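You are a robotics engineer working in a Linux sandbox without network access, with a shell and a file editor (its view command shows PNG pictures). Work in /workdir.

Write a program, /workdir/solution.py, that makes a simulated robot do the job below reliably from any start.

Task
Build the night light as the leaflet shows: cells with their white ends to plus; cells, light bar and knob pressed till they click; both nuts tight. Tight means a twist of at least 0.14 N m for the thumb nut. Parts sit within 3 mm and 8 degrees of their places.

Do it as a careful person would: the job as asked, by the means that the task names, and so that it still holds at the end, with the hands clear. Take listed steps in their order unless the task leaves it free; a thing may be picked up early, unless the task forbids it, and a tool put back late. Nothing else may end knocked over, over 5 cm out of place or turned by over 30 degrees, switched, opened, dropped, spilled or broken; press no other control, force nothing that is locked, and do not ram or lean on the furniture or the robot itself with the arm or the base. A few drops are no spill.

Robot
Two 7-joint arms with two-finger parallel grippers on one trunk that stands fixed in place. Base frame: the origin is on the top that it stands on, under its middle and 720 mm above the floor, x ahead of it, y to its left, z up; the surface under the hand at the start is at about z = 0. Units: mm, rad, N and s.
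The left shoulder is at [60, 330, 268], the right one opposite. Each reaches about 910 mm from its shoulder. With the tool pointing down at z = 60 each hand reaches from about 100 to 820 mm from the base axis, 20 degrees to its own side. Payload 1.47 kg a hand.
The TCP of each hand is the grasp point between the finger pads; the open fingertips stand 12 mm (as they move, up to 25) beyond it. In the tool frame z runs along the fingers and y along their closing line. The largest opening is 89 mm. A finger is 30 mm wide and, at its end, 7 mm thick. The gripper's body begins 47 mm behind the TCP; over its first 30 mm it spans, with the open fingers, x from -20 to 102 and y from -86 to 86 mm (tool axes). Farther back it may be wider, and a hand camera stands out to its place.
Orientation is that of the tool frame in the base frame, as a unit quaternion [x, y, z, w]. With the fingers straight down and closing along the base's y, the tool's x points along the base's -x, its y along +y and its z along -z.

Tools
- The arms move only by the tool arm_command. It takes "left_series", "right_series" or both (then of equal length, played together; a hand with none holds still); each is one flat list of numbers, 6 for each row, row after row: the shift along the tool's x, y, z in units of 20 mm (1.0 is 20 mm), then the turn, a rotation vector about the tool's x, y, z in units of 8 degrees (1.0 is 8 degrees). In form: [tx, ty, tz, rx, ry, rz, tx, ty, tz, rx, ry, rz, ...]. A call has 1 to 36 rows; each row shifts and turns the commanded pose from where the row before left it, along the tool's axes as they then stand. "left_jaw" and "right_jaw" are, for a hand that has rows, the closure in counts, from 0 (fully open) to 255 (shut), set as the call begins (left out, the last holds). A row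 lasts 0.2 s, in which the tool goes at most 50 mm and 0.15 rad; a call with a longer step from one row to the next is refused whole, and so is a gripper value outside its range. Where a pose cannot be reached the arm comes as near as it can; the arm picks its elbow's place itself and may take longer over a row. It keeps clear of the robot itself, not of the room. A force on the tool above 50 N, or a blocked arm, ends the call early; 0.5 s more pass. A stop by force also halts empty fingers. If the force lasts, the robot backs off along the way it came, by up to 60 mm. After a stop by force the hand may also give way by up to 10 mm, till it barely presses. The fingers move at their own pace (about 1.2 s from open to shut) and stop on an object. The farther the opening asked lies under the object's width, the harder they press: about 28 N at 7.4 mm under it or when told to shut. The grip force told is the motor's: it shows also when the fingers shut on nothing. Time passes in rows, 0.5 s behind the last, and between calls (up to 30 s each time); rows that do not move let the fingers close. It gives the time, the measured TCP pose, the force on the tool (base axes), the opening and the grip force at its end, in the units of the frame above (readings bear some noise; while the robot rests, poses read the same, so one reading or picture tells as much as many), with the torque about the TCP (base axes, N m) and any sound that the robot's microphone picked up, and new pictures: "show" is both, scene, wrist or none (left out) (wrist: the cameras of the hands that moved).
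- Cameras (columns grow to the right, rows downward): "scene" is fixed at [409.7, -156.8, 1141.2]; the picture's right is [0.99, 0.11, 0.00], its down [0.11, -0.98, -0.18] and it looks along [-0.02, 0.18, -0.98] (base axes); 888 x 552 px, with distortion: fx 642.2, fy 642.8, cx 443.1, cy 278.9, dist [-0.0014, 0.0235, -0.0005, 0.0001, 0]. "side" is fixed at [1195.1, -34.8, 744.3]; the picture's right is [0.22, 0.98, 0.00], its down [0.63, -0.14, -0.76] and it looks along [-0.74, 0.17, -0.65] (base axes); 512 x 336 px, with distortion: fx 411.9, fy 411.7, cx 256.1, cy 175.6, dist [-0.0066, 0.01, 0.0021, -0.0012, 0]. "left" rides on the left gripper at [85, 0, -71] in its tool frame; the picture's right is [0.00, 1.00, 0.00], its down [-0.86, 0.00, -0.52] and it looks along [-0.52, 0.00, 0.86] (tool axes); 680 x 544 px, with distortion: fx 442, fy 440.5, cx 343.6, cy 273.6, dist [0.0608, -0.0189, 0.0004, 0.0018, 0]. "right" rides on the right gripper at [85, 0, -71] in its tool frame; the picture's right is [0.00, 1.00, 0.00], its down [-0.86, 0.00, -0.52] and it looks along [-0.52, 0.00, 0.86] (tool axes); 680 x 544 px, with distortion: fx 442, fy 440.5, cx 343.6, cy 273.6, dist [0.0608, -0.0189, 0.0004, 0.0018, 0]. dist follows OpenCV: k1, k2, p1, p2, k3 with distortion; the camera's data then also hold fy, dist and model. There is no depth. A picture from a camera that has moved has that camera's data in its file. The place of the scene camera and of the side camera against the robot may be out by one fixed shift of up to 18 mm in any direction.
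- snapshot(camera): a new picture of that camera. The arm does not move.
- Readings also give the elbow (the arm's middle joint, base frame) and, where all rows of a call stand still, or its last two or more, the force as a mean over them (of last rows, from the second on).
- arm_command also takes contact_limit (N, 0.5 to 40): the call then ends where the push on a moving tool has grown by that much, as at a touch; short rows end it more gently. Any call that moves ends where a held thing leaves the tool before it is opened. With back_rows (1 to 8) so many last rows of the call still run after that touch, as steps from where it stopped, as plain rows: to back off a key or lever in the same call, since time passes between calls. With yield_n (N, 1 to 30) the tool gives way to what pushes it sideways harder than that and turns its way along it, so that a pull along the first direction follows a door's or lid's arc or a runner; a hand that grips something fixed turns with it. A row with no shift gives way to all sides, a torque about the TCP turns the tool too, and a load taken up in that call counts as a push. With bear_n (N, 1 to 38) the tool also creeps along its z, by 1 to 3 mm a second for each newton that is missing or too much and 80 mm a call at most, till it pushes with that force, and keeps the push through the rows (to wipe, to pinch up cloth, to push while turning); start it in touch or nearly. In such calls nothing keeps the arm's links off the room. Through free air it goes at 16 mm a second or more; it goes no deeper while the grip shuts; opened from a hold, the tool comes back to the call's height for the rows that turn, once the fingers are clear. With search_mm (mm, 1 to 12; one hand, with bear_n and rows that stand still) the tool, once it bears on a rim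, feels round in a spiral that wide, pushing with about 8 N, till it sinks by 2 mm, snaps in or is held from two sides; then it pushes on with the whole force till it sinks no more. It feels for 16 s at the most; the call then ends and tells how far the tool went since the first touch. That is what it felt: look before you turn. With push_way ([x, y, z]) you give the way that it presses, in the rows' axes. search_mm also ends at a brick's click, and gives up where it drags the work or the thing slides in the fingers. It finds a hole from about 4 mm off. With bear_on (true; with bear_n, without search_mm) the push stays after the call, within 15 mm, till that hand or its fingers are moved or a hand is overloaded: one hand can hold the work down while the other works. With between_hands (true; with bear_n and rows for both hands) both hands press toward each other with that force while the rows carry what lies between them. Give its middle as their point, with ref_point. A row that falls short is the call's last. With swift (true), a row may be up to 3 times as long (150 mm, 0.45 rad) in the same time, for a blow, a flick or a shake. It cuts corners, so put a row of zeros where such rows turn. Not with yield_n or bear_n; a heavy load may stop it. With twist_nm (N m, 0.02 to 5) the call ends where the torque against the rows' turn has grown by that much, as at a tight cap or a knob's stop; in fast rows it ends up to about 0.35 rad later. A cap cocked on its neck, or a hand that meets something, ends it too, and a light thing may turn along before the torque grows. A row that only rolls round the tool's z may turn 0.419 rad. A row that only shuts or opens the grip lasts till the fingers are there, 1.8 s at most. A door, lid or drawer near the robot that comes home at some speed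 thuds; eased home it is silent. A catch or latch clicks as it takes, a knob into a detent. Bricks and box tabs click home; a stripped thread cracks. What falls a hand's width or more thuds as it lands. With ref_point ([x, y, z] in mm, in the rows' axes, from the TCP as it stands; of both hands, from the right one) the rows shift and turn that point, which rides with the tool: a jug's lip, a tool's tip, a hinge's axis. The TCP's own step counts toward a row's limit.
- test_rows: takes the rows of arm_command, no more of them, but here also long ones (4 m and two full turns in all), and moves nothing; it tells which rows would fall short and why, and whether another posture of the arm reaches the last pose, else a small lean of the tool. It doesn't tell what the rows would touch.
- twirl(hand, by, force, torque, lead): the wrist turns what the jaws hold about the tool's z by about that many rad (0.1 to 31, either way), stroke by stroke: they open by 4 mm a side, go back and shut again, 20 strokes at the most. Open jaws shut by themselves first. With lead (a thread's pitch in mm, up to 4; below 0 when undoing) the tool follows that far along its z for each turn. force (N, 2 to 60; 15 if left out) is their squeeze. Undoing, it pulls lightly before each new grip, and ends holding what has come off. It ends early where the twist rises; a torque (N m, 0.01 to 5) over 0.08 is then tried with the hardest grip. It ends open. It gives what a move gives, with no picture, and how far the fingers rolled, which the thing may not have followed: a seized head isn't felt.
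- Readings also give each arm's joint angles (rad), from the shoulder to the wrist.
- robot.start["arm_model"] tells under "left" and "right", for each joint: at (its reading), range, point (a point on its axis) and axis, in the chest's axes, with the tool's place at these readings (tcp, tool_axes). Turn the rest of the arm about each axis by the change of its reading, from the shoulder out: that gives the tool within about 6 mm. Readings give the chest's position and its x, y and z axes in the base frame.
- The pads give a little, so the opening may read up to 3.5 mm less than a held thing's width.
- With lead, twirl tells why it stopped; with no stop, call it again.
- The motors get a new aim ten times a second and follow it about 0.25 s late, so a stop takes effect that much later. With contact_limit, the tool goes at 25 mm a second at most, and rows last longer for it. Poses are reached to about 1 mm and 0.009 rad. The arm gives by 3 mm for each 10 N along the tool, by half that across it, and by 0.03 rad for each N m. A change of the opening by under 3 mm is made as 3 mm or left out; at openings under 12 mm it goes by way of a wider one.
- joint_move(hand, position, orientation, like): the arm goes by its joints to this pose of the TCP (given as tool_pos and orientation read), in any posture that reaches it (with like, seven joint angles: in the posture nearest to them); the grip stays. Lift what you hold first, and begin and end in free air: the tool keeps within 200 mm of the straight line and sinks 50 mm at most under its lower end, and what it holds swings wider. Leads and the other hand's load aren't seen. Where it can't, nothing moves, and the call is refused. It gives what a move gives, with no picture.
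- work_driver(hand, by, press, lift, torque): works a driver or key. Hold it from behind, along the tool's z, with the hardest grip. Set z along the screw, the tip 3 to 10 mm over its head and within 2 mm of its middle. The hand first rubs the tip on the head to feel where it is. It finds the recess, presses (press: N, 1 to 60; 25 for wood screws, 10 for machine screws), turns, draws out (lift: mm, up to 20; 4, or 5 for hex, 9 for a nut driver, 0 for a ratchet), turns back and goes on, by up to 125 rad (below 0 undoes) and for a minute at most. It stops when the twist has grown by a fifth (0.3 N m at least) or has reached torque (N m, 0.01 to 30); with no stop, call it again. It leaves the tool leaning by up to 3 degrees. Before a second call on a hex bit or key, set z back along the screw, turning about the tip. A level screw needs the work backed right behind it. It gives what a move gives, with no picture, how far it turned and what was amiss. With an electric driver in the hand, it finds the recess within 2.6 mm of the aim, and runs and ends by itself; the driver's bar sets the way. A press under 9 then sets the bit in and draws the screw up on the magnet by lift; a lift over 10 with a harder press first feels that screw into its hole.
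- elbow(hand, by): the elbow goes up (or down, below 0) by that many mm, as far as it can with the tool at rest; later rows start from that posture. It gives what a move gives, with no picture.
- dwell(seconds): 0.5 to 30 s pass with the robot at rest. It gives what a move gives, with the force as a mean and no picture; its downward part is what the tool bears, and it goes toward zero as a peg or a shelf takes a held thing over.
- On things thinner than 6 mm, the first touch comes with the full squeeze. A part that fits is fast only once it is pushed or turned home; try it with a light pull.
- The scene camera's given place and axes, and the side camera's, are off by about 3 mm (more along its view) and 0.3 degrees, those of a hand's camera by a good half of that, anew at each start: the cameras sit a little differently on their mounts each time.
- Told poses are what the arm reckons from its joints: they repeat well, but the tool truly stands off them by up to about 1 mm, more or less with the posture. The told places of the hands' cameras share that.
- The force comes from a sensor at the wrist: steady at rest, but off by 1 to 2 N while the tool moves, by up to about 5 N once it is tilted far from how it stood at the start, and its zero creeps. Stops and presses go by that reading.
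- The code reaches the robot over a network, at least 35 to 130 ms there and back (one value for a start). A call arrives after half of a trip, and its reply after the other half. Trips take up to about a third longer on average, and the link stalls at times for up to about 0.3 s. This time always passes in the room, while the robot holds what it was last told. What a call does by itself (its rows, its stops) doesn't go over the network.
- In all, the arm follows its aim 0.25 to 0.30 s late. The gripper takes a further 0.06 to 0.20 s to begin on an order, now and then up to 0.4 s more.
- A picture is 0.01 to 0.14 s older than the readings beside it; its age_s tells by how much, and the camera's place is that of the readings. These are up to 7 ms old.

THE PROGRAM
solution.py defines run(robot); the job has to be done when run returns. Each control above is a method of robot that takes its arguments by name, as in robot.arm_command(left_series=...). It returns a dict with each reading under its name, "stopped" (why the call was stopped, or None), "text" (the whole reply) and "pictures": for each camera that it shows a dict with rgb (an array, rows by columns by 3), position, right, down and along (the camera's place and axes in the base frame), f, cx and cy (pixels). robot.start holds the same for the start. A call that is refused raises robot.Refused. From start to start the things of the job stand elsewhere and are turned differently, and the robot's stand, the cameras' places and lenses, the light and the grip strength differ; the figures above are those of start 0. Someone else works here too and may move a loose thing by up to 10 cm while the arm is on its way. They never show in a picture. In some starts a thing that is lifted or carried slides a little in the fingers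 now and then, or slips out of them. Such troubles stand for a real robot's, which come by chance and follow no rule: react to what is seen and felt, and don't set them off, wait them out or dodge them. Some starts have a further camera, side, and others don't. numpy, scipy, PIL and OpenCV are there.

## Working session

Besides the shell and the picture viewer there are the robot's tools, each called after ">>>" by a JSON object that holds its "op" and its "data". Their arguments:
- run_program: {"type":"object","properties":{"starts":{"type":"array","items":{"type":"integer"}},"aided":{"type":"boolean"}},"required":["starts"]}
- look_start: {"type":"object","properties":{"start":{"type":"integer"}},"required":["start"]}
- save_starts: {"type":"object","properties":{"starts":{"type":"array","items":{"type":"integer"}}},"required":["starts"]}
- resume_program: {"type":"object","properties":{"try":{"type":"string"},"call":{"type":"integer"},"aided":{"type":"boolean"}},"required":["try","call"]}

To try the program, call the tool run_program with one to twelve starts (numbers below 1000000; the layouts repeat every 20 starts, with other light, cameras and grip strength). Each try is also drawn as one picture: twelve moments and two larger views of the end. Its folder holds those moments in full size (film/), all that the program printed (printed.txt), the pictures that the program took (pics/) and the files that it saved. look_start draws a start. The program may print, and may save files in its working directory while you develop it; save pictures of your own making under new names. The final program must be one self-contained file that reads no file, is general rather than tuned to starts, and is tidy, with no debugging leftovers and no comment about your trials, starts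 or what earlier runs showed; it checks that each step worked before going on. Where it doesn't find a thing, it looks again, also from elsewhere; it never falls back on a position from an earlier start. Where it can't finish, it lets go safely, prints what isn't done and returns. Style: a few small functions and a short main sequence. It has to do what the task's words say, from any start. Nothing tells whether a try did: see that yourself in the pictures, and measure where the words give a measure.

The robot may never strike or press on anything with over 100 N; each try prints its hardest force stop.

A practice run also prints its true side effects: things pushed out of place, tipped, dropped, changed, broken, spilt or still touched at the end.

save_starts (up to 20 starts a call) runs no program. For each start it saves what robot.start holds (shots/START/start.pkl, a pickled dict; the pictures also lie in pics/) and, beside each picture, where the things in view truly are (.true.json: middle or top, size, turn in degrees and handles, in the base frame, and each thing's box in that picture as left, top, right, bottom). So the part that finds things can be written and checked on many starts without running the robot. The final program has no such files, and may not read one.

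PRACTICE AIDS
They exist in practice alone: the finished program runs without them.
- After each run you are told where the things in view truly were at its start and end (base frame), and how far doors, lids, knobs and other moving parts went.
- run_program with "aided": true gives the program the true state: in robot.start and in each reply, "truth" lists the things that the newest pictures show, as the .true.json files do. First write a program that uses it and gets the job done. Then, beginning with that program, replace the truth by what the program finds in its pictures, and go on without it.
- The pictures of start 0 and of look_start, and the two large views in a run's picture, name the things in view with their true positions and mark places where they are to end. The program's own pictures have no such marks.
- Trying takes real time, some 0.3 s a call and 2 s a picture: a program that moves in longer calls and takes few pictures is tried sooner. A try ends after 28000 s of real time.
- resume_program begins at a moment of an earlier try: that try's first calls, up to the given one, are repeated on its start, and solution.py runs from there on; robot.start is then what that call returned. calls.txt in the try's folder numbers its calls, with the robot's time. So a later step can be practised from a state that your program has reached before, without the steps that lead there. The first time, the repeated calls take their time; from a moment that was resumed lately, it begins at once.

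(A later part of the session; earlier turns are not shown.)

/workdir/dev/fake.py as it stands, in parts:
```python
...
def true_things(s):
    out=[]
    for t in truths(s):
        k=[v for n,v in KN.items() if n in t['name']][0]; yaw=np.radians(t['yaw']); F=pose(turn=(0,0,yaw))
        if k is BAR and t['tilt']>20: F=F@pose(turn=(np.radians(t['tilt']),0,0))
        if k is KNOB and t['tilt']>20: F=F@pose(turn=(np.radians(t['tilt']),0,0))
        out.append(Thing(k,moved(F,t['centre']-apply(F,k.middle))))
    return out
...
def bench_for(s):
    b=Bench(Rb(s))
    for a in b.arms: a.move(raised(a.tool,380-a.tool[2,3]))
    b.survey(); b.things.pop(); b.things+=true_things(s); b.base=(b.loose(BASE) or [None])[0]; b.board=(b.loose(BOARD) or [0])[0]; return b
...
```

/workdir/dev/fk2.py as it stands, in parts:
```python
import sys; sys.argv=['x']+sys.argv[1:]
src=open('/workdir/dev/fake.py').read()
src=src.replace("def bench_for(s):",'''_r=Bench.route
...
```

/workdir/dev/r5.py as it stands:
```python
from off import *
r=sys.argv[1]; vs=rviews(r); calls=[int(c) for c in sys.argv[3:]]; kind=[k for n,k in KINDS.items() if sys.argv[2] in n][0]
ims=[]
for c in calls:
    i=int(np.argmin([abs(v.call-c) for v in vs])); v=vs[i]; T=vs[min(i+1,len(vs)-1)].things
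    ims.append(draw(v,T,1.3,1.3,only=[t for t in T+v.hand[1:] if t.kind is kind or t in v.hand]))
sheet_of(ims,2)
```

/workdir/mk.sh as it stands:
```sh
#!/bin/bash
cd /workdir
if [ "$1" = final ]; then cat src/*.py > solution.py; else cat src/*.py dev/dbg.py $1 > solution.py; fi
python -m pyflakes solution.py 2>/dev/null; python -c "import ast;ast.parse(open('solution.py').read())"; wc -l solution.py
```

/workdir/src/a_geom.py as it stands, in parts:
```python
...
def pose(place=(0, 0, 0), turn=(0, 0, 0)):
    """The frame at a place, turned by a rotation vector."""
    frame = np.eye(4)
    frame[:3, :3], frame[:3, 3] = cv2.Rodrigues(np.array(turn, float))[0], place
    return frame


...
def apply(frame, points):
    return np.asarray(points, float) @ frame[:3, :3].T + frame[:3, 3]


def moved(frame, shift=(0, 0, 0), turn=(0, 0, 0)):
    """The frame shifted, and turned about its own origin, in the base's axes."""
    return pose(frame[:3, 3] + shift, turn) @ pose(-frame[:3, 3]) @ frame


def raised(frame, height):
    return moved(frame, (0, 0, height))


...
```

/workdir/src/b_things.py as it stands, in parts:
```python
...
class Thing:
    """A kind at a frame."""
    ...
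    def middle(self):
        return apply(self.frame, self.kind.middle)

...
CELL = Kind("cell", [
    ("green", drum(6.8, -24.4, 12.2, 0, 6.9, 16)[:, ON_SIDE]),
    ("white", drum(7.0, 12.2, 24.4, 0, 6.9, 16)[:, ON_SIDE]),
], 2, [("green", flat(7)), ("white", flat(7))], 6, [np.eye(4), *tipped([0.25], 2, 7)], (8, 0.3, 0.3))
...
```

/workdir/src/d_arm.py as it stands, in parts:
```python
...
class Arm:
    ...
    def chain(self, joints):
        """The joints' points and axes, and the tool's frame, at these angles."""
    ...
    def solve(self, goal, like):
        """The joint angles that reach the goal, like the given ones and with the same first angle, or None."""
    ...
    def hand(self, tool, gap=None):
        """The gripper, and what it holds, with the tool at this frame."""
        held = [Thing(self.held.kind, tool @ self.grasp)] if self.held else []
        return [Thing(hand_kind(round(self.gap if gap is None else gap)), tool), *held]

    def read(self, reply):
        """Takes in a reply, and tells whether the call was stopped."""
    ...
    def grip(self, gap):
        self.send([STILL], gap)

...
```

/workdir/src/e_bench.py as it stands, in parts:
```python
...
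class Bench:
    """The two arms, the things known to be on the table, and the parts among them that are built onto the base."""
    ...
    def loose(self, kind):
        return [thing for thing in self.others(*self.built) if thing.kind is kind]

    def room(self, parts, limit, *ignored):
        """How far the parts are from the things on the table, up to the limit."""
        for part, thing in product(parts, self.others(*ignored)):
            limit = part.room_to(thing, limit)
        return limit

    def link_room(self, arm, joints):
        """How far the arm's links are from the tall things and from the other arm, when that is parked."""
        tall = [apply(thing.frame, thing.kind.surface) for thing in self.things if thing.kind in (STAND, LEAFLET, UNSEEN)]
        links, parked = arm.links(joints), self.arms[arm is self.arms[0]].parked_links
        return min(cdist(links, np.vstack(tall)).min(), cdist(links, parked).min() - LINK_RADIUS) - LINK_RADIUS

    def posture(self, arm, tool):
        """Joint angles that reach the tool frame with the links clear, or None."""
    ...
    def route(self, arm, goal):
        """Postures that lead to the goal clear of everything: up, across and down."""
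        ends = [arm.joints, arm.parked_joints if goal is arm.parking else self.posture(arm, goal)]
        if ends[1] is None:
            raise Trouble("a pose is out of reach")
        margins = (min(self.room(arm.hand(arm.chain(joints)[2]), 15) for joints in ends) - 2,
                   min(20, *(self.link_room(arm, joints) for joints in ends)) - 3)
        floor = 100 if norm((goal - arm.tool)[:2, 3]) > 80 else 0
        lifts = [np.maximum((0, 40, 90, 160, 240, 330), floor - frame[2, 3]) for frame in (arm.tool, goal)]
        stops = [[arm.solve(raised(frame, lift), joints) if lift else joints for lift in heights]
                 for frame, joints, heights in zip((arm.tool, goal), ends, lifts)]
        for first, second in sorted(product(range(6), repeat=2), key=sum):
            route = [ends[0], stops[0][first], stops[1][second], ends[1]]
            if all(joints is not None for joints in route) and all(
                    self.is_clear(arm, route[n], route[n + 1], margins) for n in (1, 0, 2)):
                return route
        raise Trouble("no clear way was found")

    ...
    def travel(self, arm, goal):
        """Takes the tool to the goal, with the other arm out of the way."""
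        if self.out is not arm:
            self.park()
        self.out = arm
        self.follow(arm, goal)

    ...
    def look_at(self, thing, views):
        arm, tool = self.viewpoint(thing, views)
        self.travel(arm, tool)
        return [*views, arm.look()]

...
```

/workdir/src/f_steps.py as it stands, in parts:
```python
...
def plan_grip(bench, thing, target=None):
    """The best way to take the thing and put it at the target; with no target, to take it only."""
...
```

```bash
cd /workdir && python - <<'E'
def sub(f, a, b, n=1):
    s=open(f).read(); assert a in s, (f,a); open(f,'w').write(s.replace(a,b))
sub('dev/fake.py',"        out.append(Thing(k,moved(F,t['centre']-apply(F,k.middle))))","        if not any(o.kind is k and norm(o.middle-t['centre'])<5 for o in out): out.append(Thing(k,moved(F,t['centre']-apply(F,k.middle))))")
E
cat > dev/f2.py <<'E'
from fake import *
import traceback
_route=Bench.route
def route(b,a,g):
    try: return _route(b,a,g)
    except Trouble:
        e=b.posture(a,g); print('FAIL',a.side,a.tool[:3,3].round(),a.joints.round(2),'->',g[:3,3].round(),e.round(2),'links',b.link_room(a,a.joints),b.link_room(a,e),'room',b.room(a.hand(a.tool),15),b.room(a.hand(g),15))
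        for l in (0,40,90,160,240,330):
            q=a.solve(raised(g,l),e)
            if q is not None: print('  lift',l,b.link_room(a,q).round(),round(b.room(a.hand(raised(g,l)),15)))
        raise
Bench.route=route
for s in (13,14):
    b=bench_for(s); print(s,[t.middle.round() for t in b.loose(CELL)])
    for th in b.loose(CELL):
        try:
            b.look_at(th,b.look_at(th,[])); p=plan_grip(b,th); p.arm.gap=p.gap; b.travel(p.arm,th.frame@p.take_turn@p.grip@pose((0,0,-45)))
        except Trouble: pass
E
python dev/f2.py; python dev/fake.py 8 12
```

```text
13 [array([ 161., -218.,    7.]), array([ 317., -152.,   17.])]
14 [array([ 183., -212.,   12.]), array([ 148., -199.,    7.])]
FAIL left [ 189. -212.   92.] [ 1.34  0.45 -0.    1.85 -0.    0.84  1.34] -> [ 183. -218.   92.] [ 1.35  0.46 -0.    1.83 -0.    0.85 -0.22] links 45.20377617579713 45.21871051661833 room 15.0 15.0
  lift 0 45.0 15
  lift 40 45.0 15
  lift 90 45.0 15
  lift 160 45.0 15
  lift 240 45.0 15
  lift 330 45.0 15
8 cel>:r3(27/-26/0) [lean 0] cel:r1 cel:r1 lig:l3(49/-0/0) cov:l0 thu:l0 thu:l0 kno>:l12(34/-23/13) [lean 54] kno:l0 for:l1 mou:l1 sun:l0 28s 97
12 cel>:r2 [lean 0] cel:r1 cel:r2 lig:l6(49/27/9) cov:l0 thu:l0 thu:l0 kno:l0 for:l1 mou:l1 sun:l1 22s 86
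```

```bash
cd /workdir && python - <<'E'
def sub(f, a, b, n=1):
    s=open(f).read(); assert a in s, (f,a); open(f,'w').write(s.replace(a,b))
f='src/e_bench.py'
sub(f,'''        margins = (min(self.room(arm.hand(arm.chain(joints)[2]), 15) for joints in ends) - 2,
                   min(20, *(self.link_room(arm, joints) for joints in ends)) - 3)
''','''        rooms = np.min([(self.room(arm.hand(arm.chain(end)[2]), 99), self.link_room(arm, end)) for end in ends], 0)
''')
sub(f,'''        for first, second in sorted(product(range(6), repeat=2), key=sum):
            route = [ends[0], stops[0][first], stops[1][second], ends[1]]
''','''        for wanted, (first, second) in product((15, 6), sorted(product(range(6), repeat=2), key=sum)):
            route, margins = [ends[0], stops[0][first], stops[1][second], ends[1]], np.minimum(rooms, wanted) - 2
''')
sub(f,"[2]), 99), self.link_room","[2]), 15), self.link_room")
E
./mk.sh; python dev/fake.py 13 & python dev/fake.py 14; wait
```

```text
1330 solution.py
14 cel>:l6(27/3/24) [lean 0] cel:l1 cel:l1 lig:l8(49/27/8) cov:l1 thu:l0 thu:l0 kno>:l16(34/-23/25) [lean 66] kno:l0 for:l1 mou:l1 sun:l1 20s 84
13 cel>:l1 [lean 0] cel:l1 cel:l1 lig:r5(49/0/11) cov:r0 thu:l1 thu:l0 kno:l2 for:l1 mou:l1 sun:l1 35s 83
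```

>>> {"op": "run_program", "data": {"starts": [44,45,59,61,62,66,74,75], "aided": true}}

```text
start 44: the program ran to its end; ended at 335 s after 192 calls; force stops 0; side effects: none; picture: runs/015_start44/film.png
truly, at the start (base frame, mm): slotted cover middle [347.0, 105.0, 29.0], turned -138.0 degrees; forest panel middle [626.0, 88.0, 38.0], turned 45.0 degrees; mountain panel middle [566.0, 148.0, 52.0], turned 45.0 degrees; sun panel middle [505.0, 210.0, 68.0], turned 45.0 degrees; battery cell middle [167.0, -295.0, 7.0], turned 137.0 degrees; battery cell middle [167.0, -179.0, 14.0], turned -131.0 degrees; light bar middle [373.0, -149.0, 18.0], turned -57.0 degrees; thumb nut middle [209.0, -131.0, 29.0], turned 45.0 degrees; thumb nut middle [255.0, -85.0, 29.0], turned 45.0 degrees; dimmer knob middle [246.0, 17.0, 18.0], turned 43.0 degrees; night light leaflet middle [271.0, 297.0, 133.0], turned 46.0 degrees; night light kit board middle [417.0, 7.0, 14.0], turned 45.0 degrees; night light base middle [438.0, -14.0, 39.0], turned 45.0 degrees
truly, at the end (base frame, mm): slotted cover middle [347.0, 105.0, 29.0], turned -138.0 degrees; forest panel middle [626.0, 88.0, 38.0], turned 45.0 degrees; mountain panel middle [566.0, 148.0, 52.0], turned 45.0 degrees; sun panel middle [505.0, 210.0, 68.0], turned 45.0 degrees; battery cell middle [167.0, -295.0, 7.0], turned 137.0 degrees; battery cell middle [447.0, 21.0, 31.0], turned 45.0 degrees; light bar middle [373.0, -149.0, 18.0], turned -57.0 degrees; thumb nut middle [209.0, -131.0, 29.0], turned 45.0 degrees; thumb nut middle [255.0, -85.0, 29.0], turned 45.0 degrees; dimmer knob middle [246.0, 17.0, 18.0], turned 43.0 degrees; night light leaflet middle [271.0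, 297.0, 133.0], turned 46.0 degrees
the cell was not caught
the cell was not caught
the cell was not caught
the cell was not caught
the cell was not caught
no clear way was found
the cell could not be put in its place; not done: cell, light bar, cover, thumb nut, thumb nut, knob, forest panel, mountain panel, sun panel

start 45: the program ran to its end; ended at 1139 s after 567 calls; force stops 0; side effects: none; picture: runs/015_start45/film.png
truly, at the start (base frame, mm): slotted cover middle [367.0, 35.0, 29.0], turned 106.0 degrees; forest panel middle [580.0, 205.0, 38.0], turned 90.0 degrees; mountain panel middle [495.0, 205.0, 52.0], turned 90.0 degrees; sun panel middle [410.0, 205.0, 68.0], turned 90.0 degrees; battery cell middle [527.0, -338.0, 7.0], turned -25.0 degrees; battery cell middle [380.0, -164.0, 17.0], turned -35.0 degrees; light bar middle [535.0, -162.0, 19.0], turned -169.0 degrees; thumb nut middle [440.0, -245.0, 29.0], turned 90.0 degrees; thumb nut middle [440.0, -180.0, 29.0], turned 90.0 degrees; dimmer knob middle [663.0, -213.0, 11.0], turned -98.0 degrees; night light leaflet middle [181.0, -31.0, 133.0], turned 94.0 degrees; night light kit board middle [490.0, 0.0, 14.0], turned 90.0 degrees; night light base middle [520.0, 0.0, 39.0], turned 90.0 degrees
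truly, at the end (base frame, mm): slotted cover middle [499.0, 0.0, 39.0], turned 89.0 degrees; forest panel middle [580.0, 205.0, 38.0], turned 90.0 degrees; mountain panel middle [495.0, 205.0, 52.0], turned 90.0 degrees; sun panel middle [410.0, 205.0, 68.0], turned 90.0 degrees; battery cell middle [499.0, -31.0, 31.0], turned 89.0 degrees; battery cell middle [500.0, 28.0, 31.0], turned 89.0 degrees; light bar middle [500.0, -1.0, 40.0], turned 89.0 degrees; thumb nut middle [498.0, -85.0, 65.0], turned 103.0 degrees; thumb nut middle [501.0, 83.0, 65.0], turned 100.0 degrees; dimmer knob middle [392.0, 6.0, 18.0], turned -49.0 degrees
no grip was found for the knob
no grip was found for the knob
no grip was found for the knob
no grip was found for the knob
no grip was found for the knob
no grip was found for the knob
the knob could not be put in its place; not done: knob, forest panel, mountain panel, sun panel

start 59: the program ran to its end; ended at 1670 s after 935 calls; force stops 0; side effects: none; picture: runs/015_start59/film.png
truly, at the start (base frame, mm): slotted cover middle [382.0, 75.0, 29.0], turned 67.0 degrees; forest panel middle [580.0, 305.0, 38.0], turned 90.0 degrees; mountain panel middle [495.0, 305.0, 52.0], turned 90.0 degrees; sun panel middle [408.0, 305.0, 68.0], turned 90.0 degrees; battery cell middle [536.0, -238.0, 7.0], turned -1.0 degrees; battery cell middle [356.0, -122.0, 17.0], turned 80.0 degrees; light bar middle [584.0, -152.0, 20.0], turned -25.0 degrees; thumb nut middle [440.0, -145.0, 29.0], turned 90.0 degrees; thumb nut middle [440.0, -80.0, 29.0], turned 90.0 degrees; dimmer knob middle [640.0, -56.0, 18.0], turned -38.0 degrees; night light base middle [520.0, 100.0, 39.0], turned 90.0 degrees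; night light kit board middle [490.0, 100.0, 14.0], turned 90.0 degrees; night light leaflet middle [190.0, 43.0, 133.0], turned 86.0 degrees
truly, at the end (base frame, mm): slotted cover middle [488.0, 100.0, 39.0], turned 90.0 degrees; forest panel middle [503.0, 100.0, 77.0], turned 90.0 degrees; mountain panel middle [488.0, 100.0, 91.0], turned 90.0 degrees; sun panel middle [467.0, 99.0, 113.0], turned 90.0 degrees; battery cell middle [488.0, 70.0, 31.0], turned 90.0 degrees; battery cell middle [488.0, 129.0, 31.0], turned 90.0 degrees; light bar middle [488.0, 100.0, 40.0], turned 90.0 degrees; thumb nut middle [488.0, 184.0, 65.0], turned 110.0 degrees; thumb nut middle [489.0, 16.0, 65.0], turned 120.0 degrees; dimmer knob middle [536.0, 100.0, 31.0], turned -63.0 degrees
the cell slipped out of the fingers
the thumb nut slipped out of the fingers
the sun panel is not where it was
the base is not where it was
the sun panel was not found
the sun panel was not found
the sun panel was not found
the sun panel was not found
the sun panel could not be put in its place; not done: sun panel

start 61: the program ran to its end; ended at 1470 s after 808 calls; force stops 0; side effects: none; picture: runs/015_start61/film.png
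truly, at the start (base frame, mm): slotted cover middle [413.0, 87.0, 29.0], turned -100.0 degrees; forest panel middle [580.0, 305.0, 38.0], turned 90.0 degrees; mountain panel middle [495.0, 305.0, 52.0], turned 90.0 degrees; sun panel middle [408.0, 305.0, 68.0], turned 90.0 degrees; battery cell middle [477.0, -242.0, 7.0], turned 126.0 degrees; battery cell middle [529.0, -143.0, 17.0], turned 178.0 degrees; light bar middle [551.0, -51.0, 21.0], turned 162.0 degrees; thumb nut middle [440.0, -145.0, 29.0], turned 90.0 degrees; thumb nut middle [440.0, -80.0, 29.0], turned 90.0 degrees; dimmer knob middle [331.0, -103.0, 18.0], turned 8.0 degrees; night light base middle [520.0, 100.0, 39.0], turned 90.0 degrees; night light kit board middle [490.0, 100.0, 14.0], turned 90.0 degrees; night light leaflet middle [172.0, -12.0, 133.0], turned 94.0 degrees
truly, at the end (base frame, mm): slotted cover middle [501.0, 101.0, 39.0], turned -90.0 degrees; forest panel middle [516.0, 101.0, 77.0], turned 90.0 degrees; mountain panel middle [501.0, 101.0, 91.0], turned 90.0 degrees; sun panel middle [405.0, 136.0, 12.0], turned 90.0 degrees; battery cell middle [500.0, 70.0, 31.0], turned 90.0 degrees; battery cell middle [501.0, 129.0, 31.0], turned 90.0 degrees; light bar middle [500.0, 100.0, 40.0], turned -90.0 degrees; thumb nut middle [500.0, 16.0, 65.0], turned 102.0 degrees; thumb nut middle [501.0, 184.0, 65.0], turned 105.0 degrees; dimmer knob middle [548.0, 100.0, 31.0], turned 71.0 degrees
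the cell slipped out of the fingers
the sun panel slipped out of the fingers
the sun panel was not found
the sun panel was not found
the sun panel was not found
the sun panel was not found
the sun panel was not found
the sun panel could not be put in its place; not done: sun panel

start 62: the program ran to its end; ended at 1172 s after 648 calls; force stops 0; side effects: none; picture: runs/015_start62/film.png
truly, at the start (base frame, mm): slotted cover middle [359.0, 115.0, 29.0], turned -123.0 degrees; forest panel middle [626.0, 88.0, 38.0], turned 45.0 degrees; mountain panel middle [566.0, 148.0, 52.0], turned 45.0 degrees; sun panel middle [505.0, 210.0, 68.0], turned 45.0 degrees; battery cell middle [194.0, -252.0, 7.0], turned -152.0 degrees; battery cell middle [83.0, -167.0, 7.0], turned 137.0 degrees; light bar middle [329.0, -254.0, 20.0], turned -11.0 degrees; thumb nut middle [209.0, -131.0, 29.0], turned 45.0 degrees; thumb nut middle [255.0, -85.0, 29.0], turned 45.0 degrees; dimmer knob middle [425.0, -226.0, 12.0], turned -166.0 degrees; night light leaflet middle [257.0, 278.0, 133.0], turned 44.0 degrees; night light base middle [438.0, -14.0, 39.0], turned 45.0 degrees; night light kit board middle [417.0, 7.0, 14.0], turned 45.0 degrees
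truly, at the end (base frame, mm): slotted cover middle [426.0, 2.0, 39.0], turned -136.0 degrees; forest panel middle [436.0, -9.0, 77.0], turned 45.0 degrees; mountain panel middle [426.0, 2.0, 91.0], turned 45.0 degrees; sun panel middle [415.0, 13.0, 108.0], turned 44.0 degrees; battery cell middle [404.0, -19.0, 31.0], turned 45.0 degrees; battery cell middle [446.0, 22.0, 31.0], turned 45.0 degrees; light bar middle [425.0, 2.0, 40.0], turned 44.0 degrees; thumb nut middle [485.0, 60.0, 65.0], turned 58.0 degrees; thumb nut middle [365.0, -57.0, 65.0], turned 28.0 degrees; dimmer knob middle [459.0, -33.0, 31.0], turned 10.0 degrees; night light leaflet middle [257.0, 278.0, 133.0], turned 44.0 degrees

start 66: the program ran to its end; ended at 1113 s after 611 calls; force stops 0; side effects: none; picture: runs/015_start66/film.png
truly, at the start (base frame, mm): slotted cover middle [385.0, 100.0, 29.0], turned 90.0 degrees; forest panel middle [580.0, 305.0, 38.0], turned 90.0 degrees; mountain panel middle [495.0, 305.0, 52.0], turned 90.0 degrees; sun panel middle [408.0, 305.0, 68.0], turned 90.0 degrees; battery cell middle [529.0, -153.0, 17.0], turned 86.0 degrees; battery cell middle [612.0, -181.0, 17.0], turned 10.0 degrees; light bar middle [590.0, -105.0, 20.0], turned 90.0 degrees; thumb nut middle [440.0, -145.0, 29.0], turned 90.0 degrees; thumb nut middle [440.0, -80.0, 29.0], turned 90.0 degrees; dimmer knob middle [440.0, -211.0, 8.0], turned -132.0 degrees; night light base middle [520.0, 100.0, 39.0], turned 90.0 degrees; night light kit board middle [490.0, 100.0, 14.0], turned 90.0 degrees; night light leaflet middle [196.0, 67.0, 133.0], turned 88.0 degrees
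truly, at the end (base frame, mm): slotted cover middle [498.0, 100.0, 39.0], turned 89.0 degrees; forest panel middle [513.0, 100.0, 77.0], turned 89.0 degrees; mountain panel middle [498.0, 100.0, 91.0], turned 90.0 degrees; sun panel middle [483.0, 101.0, 108.0], turned 89.0 degrees; battery cell middle [498.0, 70.0, 31.0], turned 90.0 degrees; battery cell middle [499.0, 129.0, 31.0], turned 90.0 degrees; light bar middle [498.0, 100.0, 40.0], turned 90.0 degrees; thumb nut middle [499.0, 184.0, 65.0], turned 118.0 degrees; thumb nut middle [498.0, 16.0, 65.0], turned 96.0 degrees; dimmer knob middle [546.0, 99.0, 31.0], turned -63.0 degrees

start 74: the program ran to its end; ended at 1898 s after 1203 calls; force stops 0; side effects: none; picture: runs/015_start74/film.png
truly, at the start (base frame, mm): slotted cover middle [331.0, 57.0, 29.0], turned 63.0 degrees; forest panel middle [626.0, 88.0, 38.0], turned 45.0 degrees; mountain panel middle [566.0, 148.0, 52.0], turned 45.0 degrees; sun panel middle [505.0, 210.0, 68.0], turned 45.0 degrees; battery cell middle [183.0, -212.0, 12.0], turned 25.0 degrees; battery cell middle [148.0, -199.0, 7.0], turned -4.0 degrees; light bar middle [396.0, -183.0, 17.0], turned -63.0 degrees; thumb nut middle [209.0, -131.0, 29.0], turned 45.0 degrees; thumb nut middle [255.0, -85.0, 29.0], turned 45.0 degrees; dimmer knob middle [101.0, -63.0, 11.0], turned -136.0 degrees; night light base middle [438.0, -14.0, 39.0], turned 45.0 degrees; night light kit board middle [417.0, 7.0, 14.0], turned 45.0 degrees; night light leaflet middle [294.0, 316.0, 133.0], turned 51.0 degrees
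truly, at the end (base frame, mm): slotted cover middle [424.0, 4.0, 39.0], turned 44.0 degrees; forest panel middle [626.0, 88.0, 38.0], turned 45.0 degrees; mountain panel middle [566.0, 148.0, 52.0], turned 45.0 degrees; sun panel middle [506.0, 209.0, 68.0], turned 45.0 degrees; battery cell middle [404.0, -17.0, 31.0], turned 44.0 degrees; light bar middle [425.0, 4.0, 40.0], turned 44.0 degrees; thumb nut middle [485.0, 62.0, 65.0], turned -28.0 degrees; thumb nut middle [365.0, -55.0, 65.0], turned 67.0 degrees; dimmer knob middle [316.0, 38.0, 18.0], turned -180.0 degrees; night light leaflet middle [294.0, 316.0, 133.0], turned 51.0 degrees
the thumb nut does not go in
the knob does not go in
the knob does not go in
the knob does not go in
the knob does not go in
the knob does not go in
the knob does not go in
the knob could not be put in its place; not done: knob, forest panel, mountain panel, sun panel

start 75: the program ran to its end; ended at 1965 s after 1104 calls; force stops 0; side effects: none; picture: runs/015_start75/film.png
truly, at the start (base frame, mm): slotted cover middle [356.0, 98.0, 29.0], turned 75.0 degrees; forest panel middle [626.0, 88.0, 38.0], turned 45.0 degrees; mountain panel middle [566.0, 148.0, 52.0], turned 45.0 degrees; sun panel middle [505.0, 210.0, 68.0], turned 45.0 degrees; battery cell middle [200.0, -216.0, 14.0], turned -149.0 degrees; battery cell middle [441.0, -225.0, 12.0], turned -25.0 degrees; light bar middle [282.0, -294.0, 7.0], turned -44.0 degrees; thumb nut middle [209.0, -131.0, 29.0], turned 45.0 degrees; thumb nut middle [255.0, -85.0, 29.0], turned 45.0 degrees; dimmer knob middle [209.0, 38.0, 13.0], turned -39.0 degrees; night light leaflet middle [218.0, 235.0, 133.0], turned 46.0 degrees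; night light kit board middle [417.0, 7.0, 14.0], turned 45.0 degrees; night light base middle [438.0, -14.0, 39.0], turned 45.0 degrees
truly, at the end (base frame, mm): slotted cover middle [425.0, 0.0, 39.0], turned 44.0 degrees; forest panel middle [435.0, -11.0, 77.0], turned 44.0 degrees; mountain panel middle [425.0, 1.0, 91.0], turned 44.0 degrees; sun panel middle [506.0, 209.0, 68.0], turned 45.0 degrees; battery cell middle [445.0, 21.0, 31.0], turned 44.0 degrees; battery cell middle [403.0, -20.0, 31.0], turned 44.0 degrees; light bar middle [425.0, 1.0, 40.0], turned 44.0 degrees; thumb nut middle [485.0, 59.0, 65.0], turned 123.0 degrees; thumb nut middle [364.0, -58.0, 65.0], turned 54.0 degrees; dimmer knob middle [458.0, -34.0, 31.0], turned -45.0 degrees; night light leaflet middle [218.0, 235.0, 133.0], turned 46.0 degrees
the cell slipped out of the fingers
the thumb nut does not go in
the knob slipped out of the fingers
the mountain panel was not found
the mountain panel was not found
the mountain panel was not found
the mountain panel was not found
the mountain panel was not found
the mountain panel was not found
the mountain panel could not be put in its place; not done: mountain panel, sun panel
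```

```bash
cd /workdir && for r in 59 61 75; do echo "== $r"; grep -B4 "slipped" runs/015_start$r/log.txt | grep -v "plan\|^--" | cut -c1-200; done; grep -c picked runs/015_*/log.txt
```

```text
== 59
#31 67s    reach err [-0.4 0.0 -0.4] l [355.4 -121.2 53.7] gap 26.9 F [0.0 0.0 0.0] Mz -0.01
#32 70s    touch False l [355.7 -121.4 38.3] gap 26.9 F [0.3 0.0 0.1] Mz -0.01
#35 75s picked cell last look 0.88 [356.1 -121.4 16.4] yaw 80.3 lean 0.5 in tool [-0.3 0.0 21.9] gap 8.0 F [0.1 0.2 -0.2]
#36 75s     >> stopped (left hand): the held thing left the tool; the commanded pose is now the measured one
#36 75s !!! TROUBLE the cell slipped out of the fingers
#224 360s    go r [439 -80 96] q [0.5 0.1 0.1 2.3 -0.0 0.7 -0.0] links 45
#227 363s    reach err [0.2 -0.1 0.1] r [439.8 -80.3 66.9] gap 35.2 F [0.0 0.0 0.0] Mz -0.01
#228 366s    touch False r [439.8 -80.0 50.6] gap 35.2 F [-0.1 0.2 0.0] Mz -0.01
#231 370s     >> stopped in row 4 (right hand): the held thing left the tool; the commanded pose is now the measured one
#231 370s !!! TROUBLE the thumb nut slipped out of the fingers
== 61
#84 153s    reach err [0.0 0.1 -0.6] r [476.9 -242.4 44.3] gap 26.6 F [0.0 0.0 0.0] Mz 0.01
#85 155s    touch False r [476.8 -242.4 29.9] gap 26.6 F [-0.3 -0.3 -0.2] Mz 0.0
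#88 160s picked cell last look 0.81 [476.8 -242.3 7.1] yaw 126.1 lean 0.3 in tool [-0.0 0.0 22.8] gap 14.0 F [-0.1 -0.1 -0.4]
#89 161s     >> stopped (right hand): the held thing left the tool; the commanded pose is now the measured one
#89 161s !!! TROUBLE the cell slipped out of the fingers
#569 1062s    reach err [0.1 -0.7 -0.2] l [409.8 304.1 151.4] gap 16.9 F [0.0 0.0 0.0] Mz -0.01
#570 1066s    touch False l [409.6 305.0 125.8] gap 16.9 F [0.0 -0.3 0.0] Mz -0.01
#573 1071s picked sun panel last look 0.94 [409.3 304.9 67.7] yaw 90.0 lean 0.3 in tool [0.2 0.0 58.1] gap 4.0 F [0.1 -0.3 -0.4]
#574 1072s     >> stopped (left hand): the held thing left the tool; the commanded pose is now the measured one
#574 1072s !!! TROUBLE the sun panel slipped out of the fingers
== 75
#26 64s    go l [191 -223 80] q [1.3 0.5 -0.0 1.8 -0.0 0.8 1.9] links 45
#28 66s    reach err [0.0 0.2 -0.4] l [190.4 -222.7 51.0] gap 26.5 F [0.0 0.0 0.0] Mz 0.0
#29 68s    touch False l [190.2 -222.3 35.2] gap 26.5 F [0.3 -0.2 -0.1] Mz -0.01
#32 73s     >> stopped in row 4 (left hand): the held thing left the tool; the commanded pose is now the measured one
#32 73s !!! TROUBLE the cell slipped out of the fingers
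#613 1134s    go l [341 50 85] q [0.8 -0.0 -0.1 2.5 0.0 0.6 0.1] links 45
#615 1136s    reach err [-0.0 0.4 -0.1] l [340.6 49.9 55.5] gap 34.0 F [0.0 0.0 0.0] Mz -0.03
#616 1138s    touch False l [340.6 49.2 40.0] gap 34.0 F [-0.1 0.1 0.2] Mz -0.03
#619 1143s     >> stopped in row 5 (left hand): the held thing left the tool; the commanded pose is now the measured one
#619 1143s !!! TROUBLE the knob slipped out of the fingers
runs/015_start44/log.txt:1
runs/015_start45/log.txt:7
runs/015_start59/log.txt:13
runs/015_start61/log.txt:11
runs/015_start62/log.txt:10
runs/015_start66/log.txt:12
runs/015_start74/log.txt:15
runs/015_start75/log.txt:12
```

```bash
cd /workdir && grep -h "held" runs/015_*/log.txt | grep "in tool" | sed -E 's/.*held ([0-9.]+) in tool (\[[^]]*\]) turn (\[[^]]*\]).*\| d (\[[^]]*\]).*/\1 \2 \3 \4/' | python -c "
import sys,re,numpy as np
R=[[float(x) for x in re.findall(r'-?[\d.]+',l)] for l in sys.stdin]; R=np.array([r for r in R if len(r)==10])
print(len(R)); 
for r in R[(abs(R[:,7:]).max(1)>1.8)|(R[:,0]<.45)][::2]: print(r)
" | head -50; grep -h -i "slid\|slip" runs/015_*/log.txt | grep ">>" | cut -c1-260 | head -8
```

```text
197
[ 0.44  0.3  -0.   23.7  -0.   -0.3  -0.    0.2   0.3  -0.6 ]
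[ 0.33 -0.    0.   23.2   0.   -0.2  -0.   -0.3  -0.4  -1.1 ]
[ 0.52 -3.8  -0.   21.9  -0.   -0.    0.   -0.4  -0.7  -1.9 ]
[ 0.17 -0.    0.   22.5  -0.   -0.    0.   -0.2   0.6   0.4 ]
[ 0.42 -0.3   0.1  22.9   0.   -0.4   0.    0.4   0.2  -1.2 ]
[ 0.6  1.4 -0.3 21.4 -0.  -0.7 -0.   2.3 -0.3  1.5]
[ 0.83  0.    0.1  12.8   0.1   0.   -0.   -0.2   0.8   2.6 ]
[ 0.82  0.8   0.   42.6   0.   -0.    0.   -0.4   0.2   1.9 ]
[ 0.42  0.7  -0.2  22.4  -0.   -0.9  -0.    1.1  -0.2   0.6 ]
[ 0.51  1.7  -0.4  21.3  -0.   -1.4  -0.    2.3  -0.5   1.4 ]
[ 0.25 -5.7   0.1  23.    0.    0.1   0.   -0.5   2.    2.5 ]
[ 0.16 -7.2   0.   21.3   0.    0.1   0.   -1.3   2.4   3.4 ]
[ 0.14 -9.5   0.   19.9   0.    0.2   0.   -3.8   4.6   5.1 ]
[  0.15 -12.1    0.    18.4   -0.     0.3    0.    -5.2    6.2    6.3 ]
[ 0.2 -7.1 -0.  20.9 -0.   0.2 -0.  -1.5  2.5  3.6]
[ 0.14 -9.1  -0.   19.6  -0.    0.3  -0.   -2.4   3.5   4.2 ]
[  0.12 -11.3   -0.    18.3   -0.     0.3   -0.    -4.1    4.7    5.2 ]
[ 0.24 -6.1  -0.1  22.   -0.    0.1   0.   -0.8   2.    1.4 ]
[ 0.16 -7.7  -0.   20.2  -0.    0.1   0.   -1.7   3.1   3.3 ]
[ 0.16 -9.7  -0.   19.   -0.    0.2   0.   -2.8   3.8   5.  ]
[  0.14 -12.6   -0.    17.7   -0.     0.3    0.    -5.5    5.6    5.9 ]
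[ 0.16 -3.   -0.   22.2  -0.    0.1  -0.   -1.7   2.9   3.3 ]
[ 0.13 -5.4  -0.   20.8  -0.    0.1  -0.   -3.4   3.9   4.5 ]
[ 0.13 -8.7  -0.   19.6  -0.    0.3  -0.   -5.6   6.7   5.8 ]
[ 0.25 -9.8  -0.   22.1  -0.    0.1  -0.   -0.8   1.6   1.9 ]
[  0.19 -10.3   -0.    20.4   -0.     0.1    0.    -1.6    2.6    3.2 ]
[  0.11 -11.6   -0.    19.2   -0.     0.1   -0.    -2.5    2.8    4.2 ]
[  0.11 -13.1   -0.    18.2   -0.     0.1   -0.    -3.6    4.1    5.2 ]
[ 0.2 -7.1  0.  21.3 -0.   0.1  0.  -1.4  1.8  2.3]
[ 0.15 -9.6   0.   19.7  -0.    0.2   0.   -2.5   3.8   4.  ]
[  0.18 -12.9    0.    18.2   -0.     0.3    0.    -5.4    6.4    6.2 ]
[ 0.56  0.3  -0.2  21.7  -0.   -1.2   0.    2.2   0.1   0.6 ]
[ 0.4  0.2  0.  22.9  0.  -0.  -0.   0.8  0.2  0.5]
[ 0.86 -0.7  -0.   13.4  -0.1   0.   -0.1   1.1   0.2   2.3 ]
[ 0.88 -0.   -0.   43.4   0.    0.    0.1   1.6   0.7   3.8 ]
```

```bash
cd /workdir && awk '/DONE forest/{f=1} f' runs/015_start75/log.txt | grep -v "   go \|push\|>>\|reach\|touch" | cut -c1-170 | head -22; echo; awk '/DONE mountain/{f=1} f' runs/015_start59/log.txt | grep -v "   go \|push\|>>" | cut -c1-170 | head -30
```

```text
#701 1272s === DONE forest panel
#705 1278s   refit board n2 0.73 [417.4 8.3 13.0] yaw 44.8 lean 0.0 | d [0.4 1.3 -1.0] yaw 45 tilt 0
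#705 1278s   refit mountain panel n2 0.75 [566.3 149.4 51.7] yaw 44.7 lean 0.3 | d [0.3 1.4 -0.3] yaw 45 tilt 0
#705 1278s seat? mountain panel inf miss [139.8 149.3 -39.2]
#705 1278s plan mountain panel direct 0.5 left gap 17 grip [0.0 0.0 85.9] z [0.00 -0.00 -1.00] tool z [0.00 -0.00 -1.00]
#713 1292s picked mountain panel last look 0.93 [565.9 148.6 51.8] yaw 44.8 lean 0.2 in tool [0.0 -0.0 44.2] gap 4.0 F [-0.1 -0.2 -0.1]
#716 1296s   held 0.90 in tool [-0.1 0.1 43.6] turn [0.0 0.0 0.0] [396.0 32.2 134.6] yaw 44.0 lean 0.0 | d [1.0 0.2 3.6] yaw 44 tilt 1
#716 1296s   refit base n1 0.71 [438.3 -13.3 38.7] yaw 44.0 lean 0.0 | d [0.3 -0.3 -0.3] yaw 44 tilt 0
#718 1298s   held 0.88 in tool [-0.0 -0.0 43.4] turn [0.0 0.0 0.1] [426.6 -0.3 118.8] yaw 44.0 lean 0.0 | d [1.6 0.7 3.8] yaw 44 tilt 1
#718 1298s   refit base n2 0.75 [438.4 -13.3 38.2] yaw 43.9 lean 0.0 | d [0.4 -0.3 -0.8] yaw 44 tilt 0
#730 1313s   held 0.86 in tool [0.2 0.1 44.7] turn [0.0 -0.0 0.1] [426.6 -0.5 116.2] yaw 43.9 lean 0.1 | d [0.6 0.5 6.2] yaw 44 tilt 1
#730 1313s   refit base n2 0.55 [438.8 -12.3 39.3] yaw 44.0 lean 0.0 | d [1.8 -0.3 0.3] yaw 44 tilt 0
#736 1322s released
#740 1328s   refit base n2 0.65 [437.9 -11.7 38.7] yaw 43.9 lean 0.0 | d [0.9 0.3 -0.3] yaw 44 tilt 0
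#740 1328s   refit mountain panel n2 0.40 [426.1 1.0 96.8] yaw 44.0 lean 0.4 | d [1.1 -0.0 5.8] yaw 44 tilt 0
#744 1334s   refit board n2 0.62 [418.5 7.5 13.3] yaw 44.9 lean 0.0 | d [1.5 0.5 -0.7] yaw 45 tilt 0
#744 1334s   refit base n2 0.51 [438.4 -11.9 39.0] yaw 43.7 lean 0.0 | d [1.4 0.1 0.0] yaw 44 tilt 0
#748 1339s   refit base n2 0.46 [438.5 -11.8 38.9] yaw 43.7 lean 0.0 | d [1.5 0.2 -0.1] yaw 44 tilt 0
#748 1339s   refit mountain panel n2 0.35 [426.0 1.1 97.1] yaw 43.9 lean 0.1 | d [1.0 0.1 6.1] yaw 44 tilt 0
#748 1339s search mountain panel 0.39 [451.3 15.4 51.5] yaw 45.2 lean 0.2 | d [26.3 14.4 -39.5] yaw 44 tilt 0
#752 1345s   refit board n2 0.64 [418.1 7.9 13.2] yaw 44.8 lean 0.0 | d [1.1 0.9 -0.8] yaw 45 tilt 0
#752 1345s   refit base n2 0.51 [437.6 -11.6 38.5] yaw 43.9 lean 0.0 | d [0.6 0.4 -0.5] yaw 44 tilt 0

#615 1143s === DONE mountain panel
#619 1150s   refit board n2 0.62 [488.4 98.9 13.0] yaw 89.8 lean 0.0 | d [-1.6 -1.1 -1.0] yaw 90 tilt 0
#619 1150s   refit sun panel n2 0.89 [409.4 305.1 67.4] yaw 89.8 lean 0.0 | d [-0.6 0.1 -0.6] yaw 90 tilt 0
#619 1150s seat? sun panel inf miss [-70.7 205.3 -40.3]
#619 1150s plan sun panel direct 0.5 left gap 17 grip [-0.0 -0.0 115.9] z [0.00 0.00 -1.00] tool z [0.00 0.00 -1.00]
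#623 1156s    reach err [-0.2 -0.1 0.7] l [409.2 305.0 151.9] gap 16.8 F [0.0 0.0 0.0] Mz 0.01
#624 1160s    touch False l [409.4 305.2 125.6] gap 16.8 F [0.2 0.0 -0.2] Mz 0.02
#627 1165s picked sun panel last look 0.95 [409.5 305.2 67.3] yaw 89.7 lean 0.1 in tool [0.1 0.0 58.1] gap 4.1 F [0.2 0.3 -0.7]
#629 1169s   held 0.92 in tool [-0.0 0.0 58.1] turn [-0.1 0.0 0.0] [434.7 99.6 150.4] yaw 89.7 lean 0.3 | d [-0.3 0.6 -0.6] yaw 90 tilt 0
#629 1169s   refit base n1 0.52 [512.5 98.7 38.8] yaw 89.3 lean 0.0 | d [-1.5 -0.3 -0.2] yaw 90 tilt 0
#631 1171s   held 0.94 in tool [-0.1 0.0 58.1] turn [-0.1 0.0 0.0] [479.7 98.9 134.7] yaw 89.2 lean 0.3 | d [-0.3 0.9 -1.3] yaw 89 tilt 0
#631 1171s   refit base n2 0.51 [512.5 98.6 38.6] yaw 89.5 lean 0.0 | d [-1.5 -0.4 -0.4] yaw 90 tilt 0
#632 1172s    reach err [0.0 0.3 0.2] l [479.7 99.0 184.0] gap 4.1 F [0.0 0.0 0.0] Mz 0.01
#633 1174s    touch True l [480.2 98.8 170.6] gap 4.1 F [-0.1 0.3 1.3] Mz 0.01
#635 1177s released
#639 1182s   refit base n2 0.54 [512.1 99.7 39.2] yaw 89.6 lean 0.0 | d [-1.9 0.7 0.2] yaw 90 tilt 0
#639 1182s   refit sun panel n2 0.35 [473.9 103.2 112.9] yaw 90.5 lean 0.5 | d [-0.1 1.2 0.9] yaw 89 tilt 9
#643 1188s   refit board n2 0.69 [489.4 100.8 12.5] yaw 89.9 lean 0.0 | d [-0.6 0.8 -1.5] yaw 90 tilt 0
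#643 1188s   refit base n2 0.58 [512.8 99.7 38.6] yaw 89.6 lean 0.0 | d [-1.2 0.7 -0.4] yaw 90 tilt 0
#647 1193s   refit base n2 0.57 [512.0 99.9 39.3] yaw 89.6 lean 0.0 | d [-2.0 0.9 0.3] yaw 90 tilt 0
#647 1193s   refit sun panel n2 0.45 [473.9 103.1 113.0] yaw 90.5 lean 0.4 | d [-0.1 1.1 1.0] yaw 89 tilt 9
#647 1193s seat? sun panel inf miss [-5.4 3.1 4.7]
#647 1193s plan sun panel direct 0.5 left gap 17 grip [-0.0 -0.0 115.9] z [0.00 0.00 -1.00] tool z [-0.01 -0.00 -1.00]
#650 1198s !!! TROUBLE the sun panel is not where it was
#655 1205s   refit board n2 0.66 [489.1 100.6 12.8] yaw 89.8 lean 0.0 | d [-0.9 0.6 -1.2] yaw 90 tilt 0
#655 1205s   refit base n2 0.63 [512.6 100.1 38.8] yaw 89.5 lean 0.0 | d [-1.4 1.1 -0.2] yaw 90 tilt 0
#659 1211s   refit base n2 0.53 [512.2 99.9 38.9] yaw 89.5 lean 0.0 | d [-1.8 0.9 -0.1] yaw 90 tilt 0
#659 1211s   refit sun panel n2 0.43 [471.7 103.8 112.0] yaw 89.4 lean 3.8 | d [-2.3 1.8 -0.0] yaw 89 tilt 9
#663 1217s   refit board n2 0.72 [489.1 100.9 12.6] yaw 89.9 lean 0.0 | d [-0.9 0.9 -1.4] yaw 90 tilt 0
#663 1217s   refit base n2 0.58 [512.3 99.8 38.5] yaw 89.6 lean 0.0 | d [-1.7 0.8 -0.5] yaw 90 tilt 0
```

```bash
cd /workdir && awk '/^#718/{f=1} /^#737/{f=0} f' runs/015_start75/log.txt | grep -v ">>" | cut -c1-130; python dev/r5.py 015_start59 base 629 631 637 639
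```

```text
#718 1298s   held 0.88 in tool [-0.0 -0.0 43.4] turn [0.0 0.0 0.1] [426.6 -0.3 118.8] yaw 44.0 lean 0.0 | d [1.6 0.7 3.8] yaw 44 t
#718 1298s   refit base n2 0.75 [438.4 -13.3 38.2] yaw 43.9 lean 0.0 | d [0.4 -0.3 -0.8] yaw 44 tilt 0
#721 1302s    reach err [-0.4 0.1 -0.2] l [425.8 -0.4 151.8] gap 4.0 F [0.0 0.0 0.0] Mz -0.03
#722 1304s    touch True l [426.6 -0.1 142.5] gap 4.0 F [0.0 0.9 1.3] Mz -0.03
#723 1305s    push 4 l [426.0 -0.2 142.2] gap 4.0 F [0.3 0.4 3.1] Mz -0.04
#724 1306s    touch True l [426.1 0.3 142.2] gap 4.0 F [0.5 0.2 0.5] Mz -0.04
#725 1307s    push 4 l [426.1 0.5 142.2] gap 4.0 F [-0.4 -0.2 3.5] Mz -0.02
#726 1308s    touch True l [426.3 0.6 142.2] gap 4.0 F [-0.4 -0.3 1.0] Mz -0.03
#727 1310s    push 4 l [425.3 1.2 141.9] gap 4.0 F [0.6 -0.7 3.6] Mz -0.01
#729 1312s    go l [426 -1 161] q [0.7 0.2 0.0 2.1 0.0 0.9 1.5] links 45
#730 1313s   held 0.86 in tool [0.2 0.1 44.7] turn [0.0 -0.0 0.1] [426.6 -0.5 116.2] yaw 43.9 lean 0.1 | d [0.6 0.5 6.2] yaw 44 ti
#730 1313s   refit base n2 0.55 [438.8 -12.3 39.3] yaw 44.0 lean 0.0 | d [1.8 -0.3 0.3] yaw 44 tilt 0
#733 1317s    reach err [0.2 -0.4 0.2] l [427.3 0.7 154.7] gap 4.0 F [0.0 0.0 0.0] Mz -0.03
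#734 1319s    touch True l [426.9 0.2 142.2] gap 4.0 F [-0.7 -0.3 0.3] Mz -0.03
#736 1322s released
```

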